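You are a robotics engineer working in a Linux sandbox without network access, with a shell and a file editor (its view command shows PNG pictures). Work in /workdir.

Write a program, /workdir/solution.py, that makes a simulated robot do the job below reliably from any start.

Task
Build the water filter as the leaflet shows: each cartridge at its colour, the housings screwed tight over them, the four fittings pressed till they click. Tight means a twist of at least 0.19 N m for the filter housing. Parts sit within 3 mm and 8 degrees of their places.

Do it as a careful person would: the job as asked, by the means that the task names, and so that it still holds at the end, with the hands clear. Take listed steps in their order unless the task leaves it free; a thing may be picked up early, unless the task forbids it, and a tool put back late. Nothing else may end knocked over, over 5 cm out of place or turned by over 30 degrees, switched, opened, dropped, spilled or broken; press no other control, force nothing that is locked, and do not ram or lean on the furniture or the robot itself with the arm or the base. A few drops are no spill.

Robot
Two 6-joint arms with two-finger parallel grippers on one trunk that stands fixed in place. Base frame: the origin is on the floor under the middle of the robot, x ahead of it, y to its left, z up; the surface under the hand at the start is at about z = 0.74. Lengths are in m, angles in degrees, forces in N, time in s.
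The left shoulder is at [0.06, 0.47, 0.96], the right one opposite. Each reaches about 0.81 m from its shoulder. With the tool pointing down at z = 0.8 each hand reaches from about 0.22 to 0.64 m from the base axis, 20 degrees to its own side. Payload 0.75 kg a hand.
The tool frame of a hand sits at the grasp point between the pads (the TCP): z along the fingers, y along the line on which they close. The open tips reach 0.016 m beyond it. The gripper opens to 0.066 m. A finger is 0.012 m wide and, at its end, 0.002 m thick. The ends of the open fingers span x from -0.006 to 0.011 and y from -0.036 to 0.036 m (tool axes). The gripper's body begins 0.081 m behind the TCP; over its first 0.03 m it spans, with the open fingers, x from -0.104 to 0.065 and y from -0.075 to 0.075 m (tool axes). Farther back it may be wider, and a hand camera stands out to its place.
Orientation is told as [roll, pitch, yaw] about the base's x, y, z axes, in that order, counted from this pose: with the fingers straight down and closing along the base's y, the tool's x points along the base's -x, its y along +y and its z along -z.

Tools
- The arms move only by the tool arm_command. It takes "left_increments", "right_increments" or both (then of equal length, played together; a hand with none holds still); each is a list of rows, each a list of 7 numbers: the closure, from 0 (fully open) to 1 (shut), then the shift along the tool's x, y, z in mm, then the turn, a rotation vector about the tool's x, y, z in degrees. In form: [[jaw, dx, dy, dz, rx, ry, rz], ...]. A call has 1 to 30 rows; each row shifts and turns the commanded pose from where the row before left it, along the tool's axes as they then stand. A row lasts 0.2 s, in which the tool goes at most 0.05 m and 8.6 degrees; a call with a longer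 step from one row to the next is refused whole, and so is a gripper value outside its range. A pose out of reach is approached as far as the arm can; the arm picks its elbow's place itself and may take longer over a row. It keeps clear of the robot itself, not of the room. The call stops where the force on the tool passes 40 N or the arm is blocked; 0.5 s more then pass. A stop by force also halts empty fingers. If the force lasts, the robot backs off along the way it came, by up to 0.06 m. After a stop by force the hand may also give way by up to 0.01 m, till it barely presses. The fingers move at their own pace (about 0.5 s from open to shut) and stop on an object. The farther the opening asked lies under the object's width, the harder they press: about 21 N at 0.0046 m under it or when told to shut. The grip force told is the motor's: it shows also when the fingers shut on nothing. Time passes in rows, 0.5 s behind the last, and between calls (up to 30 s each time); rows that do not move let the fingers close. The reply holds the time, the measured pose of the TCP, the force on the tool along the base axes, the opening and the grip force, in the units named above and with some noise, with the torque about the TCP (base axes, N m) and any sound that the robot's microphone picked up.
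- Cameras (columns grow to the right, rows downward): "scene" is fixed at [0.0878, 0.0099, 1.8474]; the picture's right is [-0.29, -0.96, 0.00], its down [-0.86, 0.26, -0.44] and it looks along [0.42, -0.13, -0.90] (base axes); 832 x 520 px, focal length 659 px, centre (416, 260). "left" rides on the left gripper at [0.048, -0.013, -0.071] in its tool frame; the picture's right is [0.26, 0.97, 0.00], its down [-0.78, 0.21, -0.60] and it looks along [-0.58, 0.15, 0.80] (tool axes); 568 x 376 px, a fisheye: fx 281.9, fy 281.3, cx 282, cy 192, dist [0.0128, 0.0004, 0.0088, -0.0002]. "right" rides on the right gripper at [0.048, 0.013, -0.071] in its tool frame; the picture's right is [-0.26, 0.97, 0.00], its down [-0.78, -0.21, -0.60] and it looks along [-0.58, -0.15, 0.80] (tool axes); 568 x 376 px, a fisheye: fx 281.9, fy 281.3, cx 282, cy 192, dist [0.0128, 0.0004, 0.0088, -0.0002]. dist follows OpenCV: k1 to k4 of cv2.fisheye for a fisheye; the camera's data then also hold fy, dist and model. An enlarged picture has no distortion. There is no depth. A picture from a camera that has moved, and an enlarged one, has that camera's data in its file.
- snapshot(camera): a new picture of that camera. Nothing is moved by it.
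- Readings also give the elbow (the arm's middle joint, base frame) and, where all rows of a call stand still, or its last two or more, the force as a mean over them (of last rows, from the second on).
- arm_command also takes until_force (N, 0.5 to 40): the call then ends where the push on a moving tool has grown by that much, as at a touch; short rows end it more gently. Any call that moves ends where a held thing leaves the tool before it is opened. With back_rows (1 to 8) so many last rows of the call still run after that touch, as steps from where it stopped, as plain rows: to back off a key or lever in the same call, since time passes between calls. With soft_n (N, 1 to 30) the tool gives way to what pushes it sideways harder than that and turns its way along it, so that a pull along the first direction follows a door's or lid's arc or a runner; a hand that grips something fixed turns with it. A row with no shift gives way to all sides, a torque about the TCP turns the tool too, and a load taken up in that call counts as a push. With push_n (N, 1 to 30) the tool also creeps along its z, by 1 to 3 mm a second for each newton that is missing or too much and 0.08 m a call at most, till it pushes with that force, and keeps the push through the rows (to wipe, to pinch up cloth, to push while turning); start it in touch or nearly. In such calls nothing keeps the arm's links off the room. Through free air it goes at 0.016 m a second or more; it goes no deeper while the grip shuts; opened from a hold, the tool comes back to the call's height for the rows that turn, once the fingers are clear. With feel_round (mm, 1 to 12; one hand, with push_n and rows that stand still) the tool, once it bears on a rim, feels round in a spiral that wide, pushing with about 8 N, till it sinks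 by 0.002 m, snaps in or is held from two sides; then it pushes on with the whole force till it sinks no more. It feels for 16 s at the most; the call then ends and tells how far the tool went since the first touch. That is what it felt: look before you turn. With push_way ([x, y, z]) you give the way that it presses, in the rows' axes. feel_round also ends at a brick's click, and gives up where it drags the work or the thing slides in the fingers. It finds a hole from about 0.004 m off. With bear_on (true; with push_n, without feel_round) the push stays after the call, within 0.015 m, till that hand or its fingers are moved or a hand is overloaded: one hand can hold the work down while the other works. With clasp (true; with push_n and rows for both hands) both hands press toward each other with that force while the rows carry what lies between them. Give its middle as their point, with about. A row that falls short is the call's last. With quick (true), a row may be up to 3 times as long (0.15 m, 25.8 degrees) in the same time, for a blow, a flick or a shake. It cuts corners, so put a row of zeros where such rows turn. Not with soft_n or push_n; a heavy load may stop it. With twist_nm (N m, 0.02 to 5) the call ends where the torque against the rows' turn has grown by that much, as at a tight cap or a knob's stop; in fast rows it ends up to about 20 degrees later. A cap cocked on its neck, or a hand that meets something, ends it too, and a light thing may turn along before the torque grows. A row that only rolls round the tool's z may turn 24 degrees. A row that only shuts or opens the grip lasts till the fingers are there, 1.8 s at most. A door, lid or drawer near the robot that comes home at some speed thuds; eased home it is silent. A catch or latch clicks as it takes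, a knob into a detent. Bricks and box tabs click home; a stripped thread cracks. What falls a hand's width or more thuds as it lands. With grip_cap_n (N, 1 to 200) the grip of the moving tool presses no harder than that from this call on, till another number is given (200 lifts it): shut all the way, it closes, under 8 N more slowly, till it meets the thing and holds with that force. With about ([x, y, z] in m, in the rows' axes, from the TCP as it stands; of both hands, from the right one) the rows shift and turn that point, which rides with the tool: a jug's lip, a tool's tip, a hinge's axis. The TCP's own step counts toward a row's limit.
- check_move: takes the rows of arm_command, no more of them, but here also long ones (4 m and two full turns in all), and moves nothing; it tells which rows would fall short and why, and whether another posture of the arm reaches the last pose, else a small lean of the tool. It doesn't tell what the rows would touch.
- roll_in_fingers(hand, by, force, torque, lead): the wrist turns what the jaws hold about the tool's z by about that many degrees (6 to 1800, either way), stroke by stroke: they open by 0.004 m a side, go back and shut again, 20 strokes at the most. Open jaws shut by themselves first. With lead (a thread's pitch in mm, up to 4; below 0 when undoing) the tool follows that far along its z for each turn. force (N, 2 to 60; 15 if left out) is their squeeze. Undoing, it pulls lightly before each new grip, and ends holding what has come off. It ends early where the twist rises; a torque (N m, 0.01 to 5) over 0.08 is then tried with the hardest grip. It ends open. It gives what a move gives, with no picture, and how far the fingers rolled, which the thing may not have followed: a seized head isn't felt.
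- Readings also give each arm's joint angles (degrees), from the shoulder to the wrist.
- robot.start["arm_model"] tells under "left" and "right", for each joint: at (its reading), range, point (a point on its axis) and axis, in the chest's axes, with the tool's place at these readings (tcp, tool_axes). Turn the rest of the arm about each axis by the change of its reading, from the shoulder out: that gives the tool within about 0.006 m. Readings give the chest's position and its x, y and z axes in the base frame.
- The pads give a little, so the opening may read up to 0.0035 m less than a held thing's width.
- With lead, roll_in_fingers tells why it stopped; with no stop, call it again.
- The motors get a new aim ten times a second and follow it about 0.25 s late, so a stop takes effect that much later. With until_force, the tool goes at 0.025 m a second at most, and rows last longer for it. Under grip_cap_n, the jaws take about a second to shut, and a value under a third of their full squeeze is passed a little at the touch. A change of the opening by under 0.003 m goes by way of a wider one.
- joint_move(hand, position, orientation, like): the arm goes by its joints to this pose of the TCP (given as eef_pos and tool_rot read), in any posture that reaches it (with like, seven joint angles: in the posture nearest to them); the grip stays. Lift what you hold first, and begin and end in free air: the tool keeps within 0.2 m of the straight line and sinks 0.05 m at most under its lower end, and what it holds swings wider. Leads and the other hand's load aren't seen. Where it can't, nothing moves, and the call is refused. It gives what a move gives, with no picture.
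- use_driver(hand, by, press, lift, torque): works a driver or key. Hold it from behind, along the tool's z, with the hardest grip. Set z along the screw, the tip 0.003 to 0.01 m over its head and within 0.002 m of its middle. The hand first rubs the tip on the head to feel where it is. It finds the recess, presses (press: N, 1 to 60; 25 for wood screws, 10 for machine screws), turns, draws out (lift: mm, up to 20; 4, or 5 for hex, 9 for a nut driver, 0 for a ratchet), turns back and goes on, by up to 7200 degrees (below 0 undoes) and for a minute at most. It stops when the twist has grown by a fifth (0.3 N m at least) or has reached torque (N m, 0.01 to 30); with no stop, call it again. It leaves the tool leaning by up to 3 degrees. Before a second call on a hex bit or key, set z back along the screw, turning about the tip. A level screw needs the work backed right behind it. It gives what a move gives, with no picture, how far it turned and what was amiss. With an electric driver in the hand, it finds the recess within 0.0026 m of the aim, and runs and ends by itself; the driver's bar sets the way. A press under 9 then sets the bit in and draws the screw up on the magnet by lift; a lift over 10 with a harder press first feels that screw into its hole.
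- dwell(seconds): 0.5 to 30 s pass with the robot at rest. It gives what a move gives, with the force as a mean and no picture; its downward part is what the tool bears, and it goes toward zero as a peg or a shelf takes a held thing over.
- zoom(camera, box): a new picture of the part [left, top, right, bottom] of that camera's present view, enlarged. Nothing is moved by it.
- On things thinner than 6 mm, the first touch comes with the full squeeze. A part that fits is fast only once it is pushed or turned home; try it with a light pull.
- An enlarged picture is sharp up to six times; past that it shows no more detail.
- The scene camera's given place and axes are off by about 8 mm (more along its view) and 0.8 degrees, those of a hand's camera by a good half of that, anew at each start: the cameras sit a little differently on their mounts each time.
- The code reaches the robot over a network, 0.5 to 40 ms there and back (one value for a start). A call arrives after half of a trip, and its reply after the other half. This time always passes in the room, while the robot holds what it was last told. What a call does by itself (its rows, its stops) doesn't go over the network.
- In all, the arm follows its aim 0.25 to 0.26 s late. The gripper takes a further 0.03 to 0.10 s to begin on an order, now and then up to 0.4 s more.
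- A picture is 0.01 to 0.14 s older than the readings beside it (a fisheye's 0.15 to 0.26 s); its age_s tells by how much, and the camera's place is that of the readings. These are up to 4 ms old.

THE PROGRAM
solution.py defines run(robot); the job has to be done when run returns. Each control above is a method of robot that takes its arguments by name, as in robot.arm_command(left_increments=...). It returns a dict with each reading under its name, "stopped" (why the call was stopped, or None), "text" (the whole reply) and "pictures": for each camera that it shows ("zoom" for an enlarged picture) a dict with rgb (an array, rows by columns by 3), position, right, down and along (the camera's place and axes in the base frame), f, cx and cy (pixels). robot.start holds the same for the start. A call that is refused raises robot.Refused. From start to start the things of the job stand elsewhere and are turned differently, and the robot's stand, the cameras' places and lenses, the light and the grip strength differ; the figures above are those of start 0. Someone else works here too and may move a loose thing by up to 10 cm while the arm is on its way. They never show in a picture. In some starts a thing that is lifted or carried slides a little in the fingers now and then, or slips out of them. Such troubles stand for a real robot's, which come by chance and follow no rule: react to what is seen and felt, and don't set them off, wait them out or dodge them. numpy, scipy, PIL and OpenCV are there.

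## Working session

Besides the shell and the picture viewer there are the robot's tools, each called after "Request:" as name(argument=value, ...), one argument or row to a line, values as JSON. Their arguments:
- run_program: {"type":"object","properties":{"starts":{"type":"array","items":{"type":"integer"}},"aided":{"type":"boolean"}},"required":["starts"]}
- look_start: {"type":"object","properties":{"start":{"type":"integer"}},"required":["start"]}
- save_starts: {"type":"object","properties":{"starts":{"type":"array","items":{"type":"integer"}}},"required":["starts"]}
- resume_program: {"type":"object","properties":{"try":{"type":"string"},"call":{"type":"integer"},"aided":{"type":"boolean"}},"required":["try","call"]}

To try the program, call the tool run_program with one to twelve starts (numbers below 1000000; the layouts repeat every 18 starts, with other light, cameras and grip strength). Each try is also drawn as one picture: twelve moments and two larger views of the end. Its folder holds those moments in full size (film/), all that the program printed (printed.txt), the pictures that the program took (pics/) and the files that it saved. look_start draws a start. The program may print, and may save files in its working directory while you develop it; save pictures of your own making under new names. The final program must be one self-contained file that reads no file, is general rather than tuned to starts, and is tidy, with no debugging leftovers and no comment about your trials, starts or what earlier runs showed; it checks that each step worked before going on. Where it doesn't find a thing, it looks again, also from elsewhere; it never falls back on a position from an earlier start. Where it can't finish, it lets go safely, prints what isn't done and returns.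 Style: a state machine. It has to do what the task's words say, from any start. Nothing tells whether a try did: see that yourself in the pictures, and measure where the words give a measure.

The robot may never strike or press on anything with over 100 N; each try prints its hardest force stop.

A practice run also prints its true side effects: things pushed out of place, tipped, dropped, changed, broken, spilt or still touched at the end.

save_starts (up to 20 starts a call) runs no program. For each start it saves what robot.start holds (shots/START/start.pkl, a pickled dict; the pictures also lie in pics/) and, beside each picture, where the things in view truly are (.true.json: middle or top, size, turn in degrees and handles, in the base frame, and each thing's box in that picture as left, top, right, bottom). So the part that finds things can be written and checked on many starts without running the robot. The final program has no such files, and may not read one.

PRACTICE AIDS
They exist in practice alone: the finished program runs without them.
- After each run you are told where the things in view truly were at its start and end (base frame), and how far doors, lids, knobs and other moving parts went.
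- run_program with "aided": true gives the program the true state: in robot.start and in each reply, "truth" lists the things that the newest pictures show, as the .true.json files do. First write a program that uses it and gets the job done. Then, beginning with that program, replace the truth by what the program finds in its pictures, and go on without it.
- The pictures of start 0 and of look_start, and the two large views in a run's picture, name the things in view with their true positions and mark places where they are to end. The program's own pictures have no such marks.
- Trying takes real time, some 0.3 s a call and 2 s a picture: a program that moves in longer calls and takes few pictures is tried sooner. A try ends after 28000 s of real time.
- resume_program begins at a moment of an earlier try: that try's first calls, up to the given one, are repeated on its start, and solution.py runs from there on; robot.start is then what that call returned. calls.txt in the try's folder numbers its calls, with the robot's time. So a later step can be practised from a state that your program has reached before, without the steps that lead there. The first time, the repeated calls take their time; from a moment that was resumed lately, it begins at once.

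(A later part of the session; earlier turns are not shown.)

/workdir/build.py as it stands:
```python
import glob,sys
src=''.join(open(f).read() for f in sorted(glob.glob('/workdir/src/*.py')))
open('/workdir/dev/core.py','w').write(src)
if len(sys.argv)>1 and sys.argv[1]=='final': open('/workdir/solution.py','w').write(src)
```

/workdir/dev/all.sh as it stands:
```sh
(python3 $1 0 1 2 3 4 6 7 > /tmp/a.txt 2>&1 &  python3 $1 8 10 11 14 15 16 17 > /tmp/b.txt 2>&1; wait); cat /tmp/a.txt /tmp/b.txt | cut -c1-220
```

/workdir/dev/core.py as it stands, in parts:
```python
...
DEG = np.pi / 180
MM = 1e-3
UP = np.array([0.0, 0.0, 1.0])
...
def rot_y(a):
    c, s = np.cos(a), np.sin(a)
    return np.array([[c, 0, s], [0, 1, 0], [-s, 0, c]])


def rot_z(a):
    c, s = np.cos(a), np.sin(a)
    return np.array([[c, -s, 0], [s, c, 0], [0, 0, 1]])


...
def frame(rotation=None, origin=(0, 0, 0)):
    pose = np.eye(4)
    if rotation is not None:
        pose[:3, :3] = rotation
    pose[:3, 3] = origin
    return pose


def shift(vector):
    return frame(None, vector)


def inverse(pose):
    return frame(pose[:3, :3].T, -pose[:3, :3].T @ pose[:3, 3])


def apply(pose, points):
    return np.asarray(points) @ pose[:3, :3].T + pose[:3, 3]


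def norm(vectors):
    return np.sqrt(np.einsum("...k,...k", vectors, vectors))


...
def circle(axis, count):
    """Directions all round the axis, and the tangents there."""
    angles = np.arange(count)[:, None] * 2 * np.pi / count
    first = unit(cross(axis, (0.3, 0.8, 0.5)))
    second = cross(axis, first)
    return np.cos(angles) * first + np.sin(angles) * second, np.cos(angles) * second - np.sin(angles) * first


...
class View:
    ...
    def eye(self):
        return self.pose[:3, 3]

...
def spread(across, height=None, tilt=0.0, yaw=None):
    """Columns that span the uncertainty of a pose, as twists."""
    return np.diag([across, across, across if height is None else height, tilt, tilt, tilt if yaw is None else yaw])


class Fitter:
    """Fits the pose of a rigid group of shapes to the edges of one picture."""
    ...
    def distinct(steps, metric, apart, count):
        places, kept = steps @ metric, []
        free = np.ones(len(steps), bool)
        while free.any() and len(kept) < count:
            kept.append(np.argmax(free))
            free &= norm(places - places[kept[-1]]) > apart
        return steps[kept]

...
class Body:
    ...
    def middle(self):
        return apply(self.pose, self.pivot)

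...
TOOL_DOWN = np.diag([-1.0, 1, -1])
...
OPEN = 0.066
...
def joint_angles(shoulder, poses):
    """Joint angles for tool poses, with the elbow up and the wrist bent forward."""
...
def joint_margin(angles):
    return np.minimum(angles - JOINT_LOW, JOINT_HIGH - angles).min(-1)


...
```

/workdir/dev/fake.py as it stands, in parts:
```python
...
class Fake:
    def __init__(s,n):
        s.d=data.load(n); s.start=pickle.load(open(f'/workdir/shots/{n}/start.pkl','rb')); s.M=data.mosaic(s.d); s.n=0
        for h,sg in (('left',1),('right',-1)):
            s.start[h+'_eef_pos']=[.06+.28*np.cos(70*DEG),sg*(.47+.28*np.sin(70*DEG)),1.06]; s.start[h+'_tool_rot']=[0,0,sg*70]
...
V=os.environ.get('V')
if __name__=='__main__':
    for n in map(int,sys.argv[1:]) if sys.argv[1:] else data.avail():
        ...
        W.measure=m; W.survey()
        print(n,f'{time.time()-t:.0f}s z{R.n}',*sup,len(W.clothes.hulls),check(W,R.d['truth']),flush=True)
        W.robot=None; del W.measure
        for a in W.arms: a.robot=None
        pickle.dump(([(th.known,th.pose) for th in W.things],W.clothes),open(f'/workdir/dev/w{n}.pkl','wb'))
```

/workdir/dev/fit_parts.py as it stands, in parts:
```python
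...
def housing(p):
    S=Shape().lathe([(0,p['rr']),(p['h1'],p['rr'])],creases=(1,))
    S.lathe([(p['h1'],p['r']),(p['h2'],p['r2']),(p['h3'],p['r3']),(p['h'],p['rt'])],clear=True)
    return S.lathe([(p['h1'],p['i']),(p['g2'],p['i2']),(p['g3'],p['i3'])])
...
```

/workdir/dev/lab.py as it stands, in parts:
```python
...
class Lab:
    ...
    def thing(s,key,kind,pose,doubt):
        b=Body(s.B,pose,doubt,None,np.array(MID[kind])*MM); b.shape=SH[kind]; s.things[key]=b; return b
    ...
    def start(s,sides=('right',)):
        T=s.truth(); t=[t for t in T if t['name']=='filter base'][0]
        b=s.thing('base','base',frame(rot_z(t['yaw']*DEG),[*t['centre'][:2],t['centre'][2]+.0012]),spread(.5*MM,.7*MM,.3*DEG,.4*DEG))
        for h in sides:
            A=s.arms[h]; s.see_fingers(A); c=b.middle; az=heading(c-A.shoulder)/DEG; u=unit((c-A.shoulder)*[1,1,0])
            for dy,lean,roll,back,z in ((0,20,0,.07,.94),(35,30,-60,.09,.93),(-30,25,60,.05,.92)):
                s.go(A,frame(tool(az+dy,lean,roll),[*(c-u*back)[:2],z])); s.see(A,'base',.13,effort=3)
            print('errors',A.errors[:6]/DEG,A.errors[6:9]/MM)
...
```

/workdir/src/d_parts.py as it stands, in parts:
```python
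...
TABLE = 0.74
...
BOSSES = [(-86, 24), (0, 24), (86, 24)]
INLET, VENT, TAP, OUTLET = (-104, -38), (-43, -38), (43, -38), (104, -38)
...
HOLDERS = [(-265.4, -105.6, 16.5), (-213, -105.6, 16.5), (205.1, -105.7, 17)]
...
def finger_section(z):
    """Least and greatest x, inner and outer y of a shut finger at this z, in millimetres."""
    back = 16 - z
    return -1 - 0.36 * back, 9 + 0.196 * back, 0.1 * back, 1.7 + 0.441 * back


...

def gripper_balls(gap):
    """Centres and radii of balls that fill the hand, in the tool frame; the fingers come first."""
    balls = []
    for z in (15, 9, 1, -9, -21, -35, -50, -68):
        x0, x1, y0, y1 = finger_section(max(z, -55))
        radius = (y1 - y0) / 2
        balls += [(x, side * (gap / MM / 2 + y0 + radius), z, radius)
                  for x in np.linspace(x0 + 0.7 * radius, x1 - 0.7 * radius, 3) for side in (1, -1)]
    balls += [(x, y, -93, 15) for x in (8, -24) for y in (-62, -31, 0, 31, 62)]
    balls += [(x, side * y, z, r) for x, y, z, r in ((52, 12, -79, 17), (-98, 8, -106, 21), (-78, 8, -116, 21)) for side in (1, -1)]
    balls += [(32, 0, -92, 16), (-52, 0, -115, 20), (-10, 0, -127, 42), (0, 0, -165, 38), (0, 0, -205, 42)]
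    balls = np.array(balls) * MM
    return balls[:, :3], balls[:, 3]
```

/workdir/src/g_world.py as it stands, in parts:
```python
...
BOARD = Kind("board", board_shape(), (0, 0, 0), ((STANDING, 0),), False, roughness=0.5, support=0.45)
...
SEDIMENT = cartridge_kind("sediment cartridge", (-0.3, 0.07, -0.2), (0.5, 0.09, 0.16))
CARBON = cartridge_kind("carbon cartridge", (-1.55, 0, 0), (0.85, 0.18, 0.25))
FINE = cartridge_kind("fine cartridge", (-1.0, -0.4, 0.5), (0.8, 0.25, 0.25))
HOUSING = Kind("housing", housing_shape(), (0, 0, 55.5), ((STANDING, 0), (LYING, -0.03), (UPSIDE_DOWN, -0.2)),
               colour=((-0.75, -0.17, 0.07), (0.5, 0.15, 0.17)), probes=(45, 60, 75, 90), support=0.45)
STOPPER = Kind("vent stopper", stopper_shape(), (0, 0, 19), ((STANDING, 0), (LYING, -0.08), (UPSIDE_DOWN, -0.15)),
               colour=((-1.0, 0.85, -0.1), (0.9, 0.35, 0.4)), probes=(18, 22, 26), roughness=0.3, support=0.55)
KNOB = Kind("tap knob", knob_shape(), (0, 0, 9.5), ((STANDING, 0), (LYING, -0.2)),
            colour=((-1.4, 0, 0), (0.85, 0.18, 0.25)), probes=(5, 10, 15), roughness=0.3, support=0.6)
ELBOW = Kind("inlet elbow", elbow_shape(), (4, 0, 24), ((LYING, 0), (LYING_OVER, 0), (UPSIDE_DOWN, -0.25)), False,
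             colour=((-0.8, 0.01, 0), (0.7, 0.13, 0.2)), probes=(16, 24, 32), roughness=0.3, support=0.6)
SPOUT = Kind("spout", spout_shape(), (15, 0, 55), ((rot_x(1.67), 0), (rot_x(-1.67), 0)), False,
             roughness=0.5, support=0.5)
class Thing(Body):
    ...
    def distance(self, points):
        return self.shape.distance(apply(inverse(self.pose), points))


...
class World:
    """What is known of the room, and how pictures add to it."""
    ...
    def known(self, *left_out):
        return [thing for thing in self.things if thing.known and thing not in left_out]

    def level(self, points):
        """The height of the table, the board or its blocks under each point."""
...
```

```bash
cd /workdir
python3 - <<'E'
s=open('src/d_parts.py').read()
a=s.index("def gripper_balls")
s=s[:a]+'''def gripper_balls(gap):
    """Centres and radii of balls that fill the hand, in the tool frame, and the room each needs."""
    balls = []
    for z in (15, 9, 1, -9, -21, -35, -50, -68):
        x0, x1, y0, y1 = finger_section(max(z, -55))
        radius = (y1 - y0) / 2
        balls += [(x, side * (gap / MM / 2 + y0 + radius), z, radius, min(1 + (15 - z) / 12, 4))
                  for x in np.linspace(x0 + 0.7 * radius, x1 - 0.7 * radius, 3) for side in (1, -1)]
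    balls += [(x, y, -93, 15, 5) for x in (8, -24) for y in (-62, -31, 0, 31, 62)]
    balls += [(x, side * y, z, r, 5) for x, y, z, r in ((52, 12, -79, 17), (-98, 8, -106, 21), (-78, 8, -116, 21)) for side in (1, -1)]
    balls += [(32, 0, -92, 16, 5), (-52, 0, -115, 20, 5), (-10, 0, -127, 42, 5), (0, 0, -165, 38, 8), (0, 0, -205, 42, 8)]
    balls = np.array(balls) * MM
    return balls[:, :3], balls[:, 3], balls[:, 4]
'''
open('src/d_parts.py','w').write(s)
E
cat > src/h_plan.py <<'E'


# ---------------------------------------------------------------------------------- planning

PINCH = np.array([3.5, 0, 13]) * MM         # the point between the fingertips that takes a part
HOVER = 0.045
AZIMUTHS = np.arange(24) * 15 * DEG
LEANS = np.array([0, *(side * lean for lean in (12, 24, 34, 43, 51, 58, 65, 77, 90, 105, 120, 135) for side in (1, -1))]) * DEG


@dataclass
class Grip:
    """Where the fingers pinch a part, across its axis; in millimetres."""
    height: float
    width: float
    cost: float = 0.0
    out: float = 0.0        # how far the middle of the pinch lies along the part's x, which is then the closing line


@dataclass
class Seat:
    """Where a part goes on the base, and how far it travels into that place; in millimetres."""
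    place: tuple
    height: float
    depth: float
    turn: float = 0.0

    @property
    def pose(self):
        return frame(rot_z(self.turn), np.array([*self.place, self.height]) * MM)


CARTRIDGE_GRIPS = [Grip(72, 38.8), Grip(50, 38.8, 0.4)]
GRIPS = {SEDIMENT: CARTRIDGE_GRIPS, CARBON: CARTRIDGE_GRIPS, FINE: CARTRIDGE_GRIPS,
         HOUSING: [Grip(88, 54), Grip(62, 54, 0.3)], STOPPER: [Grip(22.5, 16.4)], KNOB: [Grip(12, 26.3)],
         ELBOW: [Grip(30, 18), Grip(30, 34, 0.1, 8)], SPOUT: [Grip(23, 24.9), Grip(48, 9, 1.0)]}
CARTRIDGE_SEATS = {kind: Seat(place, 9.7, 16) for kind, place in zip((SEDIMENT, CARBON, FINE), BOSSES)}
HOUSING_SEATS = [Seat(place, 7, 94) for place in BOSSES]
FITTING_SEATS = {STOPPER: Seat(VENT, -12.4, 12.4), KNOB: Seat(TAP, 0.5, 13.5),
                 ELBOW: Seat(INLET, -13, 13, np.pi), SPOUT: Seat(OUTLET, -12.4, 12.4, -np.pi / 2)}


def leaned(azimuth, lean):
    """Tool axes with the fingers leaning from straight down toward this azimuth."""
    return rot_z(azimuth) @ rot_y(-lean) @ TOOL_DOWN


def opening_for(width):
    return min(width + 0.014, OPEN)


class Grasps:
    """The ways to hold one kind of part, as tool poses in the part's frame.

    Grasps of one family hold the part alike: on a round part they differ only in azimuth.
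    """

    def __init__(self, kind):
        rows = []
        for number, grip in enumerate(GRIPS[kind]):
            centres, radii, room = gripper_balls(grip.width * MM + 1 * MM)
            for k, lean in enumerate(LEANS):
                for azimuth in (np.pi / 2, -np.pi / 2) if grip.out else AZIMUTHS:
                    axes = leaned(azimuth, lean)
                    pose = frame(axes, np.array([grip.out, 0, grip.height]) * MM - axes @ PINCH)
                    if np.all(kind.shape.distance(apply(pose, centres)) > radii + (room - 2 * MM) * (room > 4.5 * MM) - 0.3 * MM):
                        family = number * len(LEANS) + k if kind.round else len(rows)
                        rows.append((pose, grip.width * MM, family, grip.cost))
        self.kind = kind
        self.poses, self.widths, self.families, self.costs = (np.array(column) for column in zip(*rows))
        self.ways_in = {}

    def way_in(self, up):
        """Which grasps the open fingers reach from above, when this direction of the part is up."""
        key = tuple(np.round(up, 2))
        if key not in self.ways_in:
            free = self.poses[:, :3, 2] @ up < -0.33
            for width in np.unique(self.widths):
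                centres, radii, _ = gripper_balls(opening_for(width))
                for lift in (0, 0.012, 0.026, HOVER):
                    some = free & (self.widths == width)
                    points = place_points(self.poses[some], centres) + up * lift
                    free[some] = np.all(self.kind.shape.distance(points) > radii + 1.5 * MM, 1)
            self.ways_in[key] = free
        return self.ways_in[key]

    def by_family(self, costs):
        least = np.full((*costs.shape[:-1], self.families.max() + 1), np.inf)
        np.minimum.at(least.T, self.families, costs.T)
        return least


def place_points(poses, points):
    return points @ np.swapaxes(poses[..., :3, :3], -1, -2) + poses[..., None, :3, 3]


@dataclass
class Leg:
    """One pick and place."""
    cost: float
    arm: Arm
    grasp: np.ndarray       # the tool's pose in the part's frame
    width: float
    support: Thing          # what the part is put on or in; None for the table or the board's top
    target: np.ndarray      # the part's pose there, in the frame of that support
    depth: float            # how far it travels into its place


@dataclass
class Stroke:
    """An arc through which one hand can turn a housing."""
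    arm: Arm
    lean: float
    first: float            # azimuths in the frame of the base; the hand turns from first down to last
    last: float


class Planner:
    def __init__(self, world):
        self.world = world
        self.grasps = {kind: Grasps(kind) for kind in GRIPS}

    # -- clearance

    def clearance(self, centres, radii, obstacles):
        """For each set of balls, the least gap to the table and to the obstacles, up to 3 cm."""
        gaps = np.minimum(centres[..., 2] - TABLE - radii, 0.03)
        radii = np.broadcast_to(radii, gaps.shape)
        low = centres - (radii + 0.03)[..., None]
        high = centres + (radii + 0.03)[..., None]
        for shape, pose in obstacles:
            points = apply(pose, shape.points)
            near = low[..., 2] < points[:, 2].max(initial=0)
            near[near] = np.all((low[near] < points.max(0, initial=-9)) & (high[near] > points.min(0, initial=9)), -1)
            gaps[near] = np.minimum(gaps[near], shape.distance(apply(inverse(pose), centres[near])) - radii[near])
        return gaps.min(-1)

    def obstacles(self, *left_out):
        return [(thing.shape, thing.pose) for thing in self.world.known(*left_out)] + [(self.world.clothes, np.eye(4))]

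    def strain(self, arm, tools, lifts):
        """The cost of the arm's postures at these tool poses and straight above them."""
        costs = np.zeros(len(tools))
        for lift in lifts:
            live = np.isfinite(costs)
            angles = joint_angles(arm.shoulder, shift(UP * lift) @ tools[live]) - arm.errors[:6]
            margin = joint_margin(angles)
            cost = np.maximum(1 - margin / (14 * DEG), 0) ** 2 + 0.1 * np.abs(angles[:, 3]) + 0.04 * np.abs(angles[:, 5])
            costs[live] = np.maximum(costs[live], np.where(margin > 0, cost, np.inf))
        return costs

    def grasp_costs(self, arm, kind, poses, obstacles, lift, wanted=True):
        """The cost of each grasp on a part at each of the poses; infinite where it can't be taken."""
        grasps = self.grasps[kind]
        costs = np.full((len(poses), len(grasps.poses)), np.inf)
        at, which = np.nonzero(np.array([grasps.way_in(pose[2, :3]) for pose in poses]) & wanted)
        tools = poses[at] @ grasps.poses[which]
        cost = self.strain(arm, tools, (lift, 0.0)) + grasps.costs[which] + 0.5 * (0.9 + tools[:, 2, 2]).clip(0)
        for width in np.unique(grasps.widths):
            centres, radii, room = gripper_balls(opening_for(width))
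            some = np.nonzero(np.isfinite(cost) & (grasps.widths[which] == width))[0]
            for chunk in np.array_split(some, len(some) // 4000 + 1):
                points = place_points(tools[chunk], centres)
                gaps = self.clearance(points, radii + room, obstacles)
                spare = self.clearance(points[gaps > 0, 12:], (radii + room)[12:], obstacles)
                cost[chunk[gaps > 0]] += 1.2 * np.maximum(1 - spare / 0.012, 0) ** 2
                cost[chunk[gaps <= 0]] = np.inf
        costs[at, which] = cost
        return costs

    # -- pick and place

    def free_spots(self, thing):
        """A few level places with room to put the thing down."""
        world = self.world
        x, y = np.meshgrid(np.arange(-0.29, 0.3, 0.02), np.arange(-0.15, 0.27, 0.02))
        spots = apply(world.board.pose, np.column_stack([x.ravel(), y.ravel(), 0 * x.ravel()]))
        levels = world.level(spots[:, None] + circle(UP, 12)[0] * (thing.radius + 0.008))
        spots[:, 2] = levels[:, 0] + 0.01
        room = np.min([other.distance(spots) for other in world.known(thing, world.board)] + [world.clothes.distance(spots)], 0)
        reach = np.min([norm((spots - arm.shoulder)[:, :2]) for arm in world.arms], 0)
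        worth = np.minimum(room - thing.radius, 0.06) - 0.3 * np.maximum(reach - 0.42, 0)
        worth[(np.ptp(levels, axis=1) > 0) | (room < thing.radius + 0.012)] = -np.inf
        return Fitter.distinct(spots[np.argsort(-worth)[:np.isfinite(worth).sum()]], np.eye(3), 0.07, 9) - UP * 0.01

    def stopovers(self, thing, obstacles):
        """Places for putting the thing down to take it anew: support, pose in its frame, depth."""
        kind, board, found = thing.kind, self.world.board, []
        for rest, odds in kind.rests:
            upright = rest[2, 2] > 0.99
            if odds > -0.1 and (kind is not STOPPER) and (upright or kind is not KNOB):
                for spot in self.free_spots(thing):
                    for yaw in [0.0] if upright else AZIMUTHS[::2]:
                        pose = frame(rot_z(yaw) @ rest, spot) @ shift(-thing.pivot)
                        found.append((None, shift(UP * (spot[2] - apply(pose, thing.shape.points)[:, 2].min())) @ pose, 0.0))
        if kind in (STOPPER, ELBOW, SPOUT):
            depth = FITTING_SEATS[kind].depth * MM
            for hole in np.array(HOLDERS) * MM:
                for yaw in [0.0] if kind.round else AZIMUTHS[::2]:
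                    local = frame(rot_z(yaw), hole - UP * depth)
                    above = apply(board.pose @ local, thing.shape.points[thing.shape.points[:, 2] > depth + 2 * MM])
                    if self.clearance(above, 0.0, [entry for entry in obstacles if entry[0] is not board.shape]) > 0.008:
                        found.append((board, local, depth))
        return found

    def next_leg(self, thing, seat, barred=()):
        """The first leg of the cheapest way to bring the thing to its seat, or None."""
        world, grasps, obstacles = self.world, self.grasps[thing.kind], self.obstacles(thing)
        stops = [(world.base, seat.pose, seat.depth * MM)]

        def costs_at(poses, lift, wanted=True):
            return np.array([self.grasp_costs(arm, thing.kind, np.array(poses), obstacles, lift, wanted) for arm in world.arms])

        starts = costs_at([thing.pose], HOVER)[:, 0]
        for side, tool in barred:
            alike = np.sum(grasps.poses[:, :3, :3] * (thing.pose[:3, :3].T @ tool), (1, 2)) > 2.85
            starts[[arm.side for arm in world.arms].index(side), alike] += 2.0
        ends = costs_at([world.base.pose @ seat.pose], seat.depth * MM + 0.025)
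        onward = grasps.by_family(ends)         # per arm, stop and family: the cost from there on
        totals = grasps.by_family(starts)[:, None] + onward
        if totals.min() > 2.5:
            extra = self.stopovers(thing, obstacles)
            if extra:
                stops += extra
                between = costs_at([local if support is None else support.pose @ local for support, local, _ in extra], HOVER)
                ends, families = np.concatenate([ends, between], 1), grasps.by_family(between)
                penalty = np.array([2.0 + (depth == 0 and local[2, 2] < 0.99) * thing.kind.round for _, local, depth in extra])
                for _ in range(2):
                    rest = (families + onward.min(1, keepdims=True)).min((0, 2)) + penalty
                    onward = np.concatenate([onward[:, :1], families + rest[:, None]], 1)
                totals = grasps.by_family(starts)[:, None] + onward
        if not np.isfinite(totals.min()):
            return None
        arm, stop, family = np.unravel_index(totals.argmin(), totals.shape)
        pick, put = (np.where(grasps.families == family, costs, np.inf).argmin() for costs in (starts[arm], ends[arm, stop]))
        support, local, depth = stops[stop]
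        target = local @ grasps.poses[put] @ inverse(grasps.poses[pick])
        return Leg(totals.min(), world.arms[arm], grasps.poses[pick], grasps.widths[pick], support, target, depth)

    # -- screwing

    @staticmethod
    def screw_grasp(place, lean, azimuth):
        """The tool's pose on a housing, in the frame of the base."""
        axes = leaned(azimuth, lean)
        return frame(axes, np.array([*place, 93]) * MM - axes @ (PINCH * (lean != 0, 1, 1)))

    def best_stroke(self, base_pose, place, obstacles):
        """The widest arc, leaning the hand no more than pays."""
        centres, radii, room = gripper_balls(OPEN)
        step, best, merit = 5 * DEG, None, 0.0
        azimuths = np.arange(-72, 73) * step
        for lean in np.array([0, 14, 22, 30, 38, 46, 54, 62]) * DEG:
            tools = base_pose @ np.array([self.screw_grasp(place, lean, azimuth) for azimuth in azimuths[:72]])
            clear = self.clearance(place_points(tools, centres), radii + room, obstacles) > 0
            for arm in self.world.arms:
                angles = joint_angles(arm.shoulder, tools) - arm.errors[:6]
                good = clear & (joint_margin(angles) > 3 * DEG) & np.isfinite(self.strain(arm, tools, (0.035,)))
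                length = 0
                for k in range(len(azimuths)):
                    smooth = np.abs(angles[k % 72] - angles[(k - 1) % 72]).max() < 3 * step
                    length = (length + 1 if smooth else 1) if good[k % 72] else 0
                    if (length - 1) * step * (1 - 0.25 * lean) > merit:
                        best, merit = Stroke(arm, lean, azimuths[k], azimuths[k - length + 1]), (length - 1) * step * (1 - 0.25 * lean)
        return best
E
python3 build.py; cd dev; cat > plan.py <<'E'
from fake import *
def load(n):
    R=type('R',(),{})(); R.start=pickle.load(open(f'/workdir/shots/{n}/start.pkl','rb')); W=World(R); poses,W.clothes=pickle.load(open(f'w{n}.pkl','rb'))
    for th,(k,p) in zip(W.things,poses): th.known=k; th.put(p,spread(.002))
    return W
def desc(leg,th):
    if leg is None: return 'NONE'
    a=th.pose@leg.grasp; T=(leg.target if leg.support is None else leg.support.pose@leg.target)@leg.grasp
    return f"{leg.arm.side[0]}{np.degrees(np.arccos(-a[2,2])):.0f}>{np.degrees(np.arccos(-T[2,2])):.0f}{'t' if leg.support is None else 'h' if leg.support.kind is BOARD else ''}"
if __name__=='__main__':
  P=None
  for n in map(int,sys.argv[1:]):
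    W=load(n); t=time.time()
    if P is None: P=Planner(W)
    P.world=W; out=[]
    def do(th,seat):
        o=[]
        for k in range(4):
            leg=P.next_leg(th,seat); o.append(desc(leg,th)+(f'({leg.cost:.1f})' if leg and k==0 else ''))
            if leg is None or leg.support is W.base: break
            th.put(leg.target if leg.support is None else leg.support.pose@leg.target,spread(.001))
        th.put(seat.pose,spread(.001),W.base); out.append(th.kind.name.split()[-1][:2]+':'+','.join(o))
    for th in W.parts[:3]: do(th,CARTRIDGE_SEATS[th.kind])
    seats=sorted(HOUSING_SEATS,key=lambda s:-norm(apply(W.base.pose,s.pose[:3,3])-W.arms[0].shoulder))
    for th,seat in zip(sorted(W.parts[3:6],key=lambda t:t.middle[0]),seats):
        do(th,seat); inner=[c for c in W.parts[:3] if CARTRIDGE_SEATS[c.kind].place==seat.place]
        s=P.best_stroke(W.base.pose,seat.place,P.obstacles(th,*inner)); out.append('[NONE]' if s is None else f'[{s.arm.side[0]}{s.lean/DEG:.0f}/{(s.first-s.last)/DEG:.0f}]')
    for th in W.parts[6:]: do(th,FITTING_SEATS[th.kind])
    print(n,f'{time.time()-t:.0f}s',*out,flush=True)
E
sed -i 's/cut -c1-220/cut -c1-330/' all.sh; sh all.sh plan.py
```

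```text
0 17s ca:l34>34(0.2) ca:l24>24(0.0) ca:r13>12(0.0) ho:r24>24(0.1) [r22/170] ho:r0>0(0.0) [r0/320] ho:r34>34(0.2) [r0/320] st:r12>12(0.1) kn:r12>12(0.1) el:NONE sp:r22>30t(7.8),r53>43h,r34>34
1 8s ca:l50>51t(3.4),r24>24 ca:l51>51(0.8) ca:r23>24(0.1) ho:r12>12(0.0) [r0/320] ho:r0>0(0.0) [r0/320] ho:NONE [r0/315] st:l33>34(0.5) kn:r24>24(0.2) el:NONE sp:NONE
2 9s ca:r58>59(1.4) ca:r43>43(1.1) ca:r25>24(0.0) ho:r34>34(0.2) [r38/95] ho:r24>24(0.0) [r30/140] ho:r12>12(0.0) [r0/320] st:r24>25(0.1) kn:r12>13(0.2) el:l36>51h(3.3),r12>13 sp:r54>43h(3.1),r34>34
3 10s ca:l24>24t(3.2),r58>58 ca:l43>43(0.5) ca:l23>24(0.0) ho:r65>65(1.2) [r54/10] ho:r51>51(0.5) [r46/60] ho:r44>43(0.3) [l38/115] st:r24>24(0.2) kn:r34>34(0.3) el:NONE sp:r47>51h(4.6),r43>43
4 20s ca:r34>34(0.2) ca:r43>43(0.7) ca:r12>12(0.0) ho:r0>0(0.0) [r0/315] ho:r12>12(0.0) [r0/320] ho:r27>15t(3.6),r25>65 [r0/320] st:r24>24(0.1) kn:r5>24(0.1) el:l29>30t(6.3),l25>65h,r24>24 sp:r26>24t(6.4),l53>43h,r34>34
6 12s ca:l51>51(0.5) ca:r34>33(0.3) ca:r34>33(0.1) ho:r34>33(0.2) [r38/95] ho:r24>23(0.1) [r14/160] ho:r30>30t(3.6),l41>51 [r0/320] st:l51>50(1.3) kn:l34>33(0.4) el:NONE sp:r42>58h(3.2),l34>34
7 10s ca:r58>58(2.1) ca:l58>58(1.4) ca:l33>34(0.2) ho:r59>58(0.8) [r46/35] ho:r43>43(0.4) [r38/75] ho:r34>34(0.2) [r30/105] st:r24>24(0.1) kn:r43>43(1.0) el:r40>51h(4.0),r12>12 sp:NONE
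8 13s ca:l51>51t(2.8),r0>0 ca:l58>58(1.6) ca:r34>34(0.1) ho:r34>34(0.2) [r38/100] ho:r24>24(0.0) [r30/140] ho:r12>12(0.0) [r0/315] st:l43>43(0.6) kn:r9>12(0.1) el:r26>25t(5.8),l39>51h,l34>34 sp:r53>43h(3.3),r34>34
10 8s ca:r51>51(0.9) ca:l58>58(1.5) ca:r24>24(0.0) ho:r24>24(0.1) [r14/160] ho:r0>0(0.0) [r0/320] ho:r13>12(0.0) [r0/320] st:r12>12(0.1) kn:r17>12(0.2) el:l25>65h(3.2),r24>24 sp:r46>51h(3.8),r34>34
11 11s ca:l43>43t(3.2),r24>24 ca:l51>51(0.6) ca:l34>34(0.2) ho:r12>12(0.0) [r0/320] ho:r0>0(0.0) [r0/315] ho:r45>45t(4.2),r32>58 [r0/320] st:r12>12(0.1) kn:r12>12(0.3) el:r25>65h(3.9),r12>12 sp:r37>51h(3.7),r34>34
14 8s ca:l34>34t(3.2),r51>51 ca:l58>58(1.1) ca:l41>43(0.3) ho:r57>58(0.7) [l46/70] ho:r34>34(0.2) [r38/90] ho:r34>34(0.1) [r30/130] st:r34>34(0.3) kn:r12>12(0.1) el:r32>58h(4.0),l34>34 sp:r40>51h(3.4),r34>34
15 10s ca:r34>34(0.3) ca:l43>43(0.4) ca:r13>12(0.0) ho:r34>34(0.2) [r38/115] ho:r12>12(0.0) [r0/315] ho:r0>0(0.0) [r0/320] st:l43>43h(2.9),r24>24 kn:r24>24(0.1) el:r32>58h(3.4),r34>34 sp:l51>51h(3.7),r34>34
16 10s ca:r24>25(0.0) ca:r34>33(0.3) ca:r1>1(0.0) ho:r0>1(0.0) [r0/320] ho:r0>1(0.0) [r0/320] ho:r0>1(0.0) [r0/320] st:r12>12(0.2) kn:r34>34(0.3) el:NONE sp:r46>51h(3.6),r34>34
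17 18s ca:l23>24t(2.0),r12>12 ca:l43>43(0.4) ca:l25>24(0.0) ho:r43>43(0.3) [l38/105] ho:r34>34(0.2) [r38/120] ho:r47>47t(6.1),r32>58 [r30/165] st:r24>24(0.1) kn:r13>12(0.1) el:NONE sp:r20>6t(7.2),r53>43h,r34>34
```

```bash
cd /workdir; ls; ls src dev; wc -l src/*; cat build.py
```

```text
build.py
dev
mont.py
pics
runs
shots
solution.py
src
start0
dev:
__pycache__
all.sh
c0.lab
cal.pkl
cal0.lab
colours.py
core.py
crops.py
data.py
fake.py
fit_base.py
fit_board.py
fit_cal.py
fit_finger.py
fit_kin.py
fit_kin2.py
fit_parts.py
grip0.lab
h0.lab
k1.lab
k2.lab
kin.py
lab.py
plan.py
s1.lab
shapefit.py
t1.py
t2.py
t3.py
w0.pkl
w1.pkl
w10.pkl
w11.pkl
w14.pkl
w15.pkl
w16.pkl
w17.pkl
w2.pkl
w3.pkl
w4.pkl
w6.pkl
w7.pkl
w8.pkl

src:
a_geometry.py
b_shape.py
c_vision.py
d_parts.py
e_belief.py
f_arm.py
g_world.py
h_plan.py
  132 src/a_geometry.py
  131 src/b_shape.py
  253 src/c_vision.py
  114 src/d_parts.py
   69 src/e_belief.py
  206 src/f_arm.py
  309 src/g_world.py
  265 src/h_plan.py
 1479 total
import glob,sys
src=''.join(open(f).read() for f in sorted(glob.glob('/workdir/src/*.py')))
open('/workdir/dev/core.py','w').write(src)
if len(sys.argv)>1 and sys.argv[1]=='final': open('/workdir/solution.py','w').write(src)
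```

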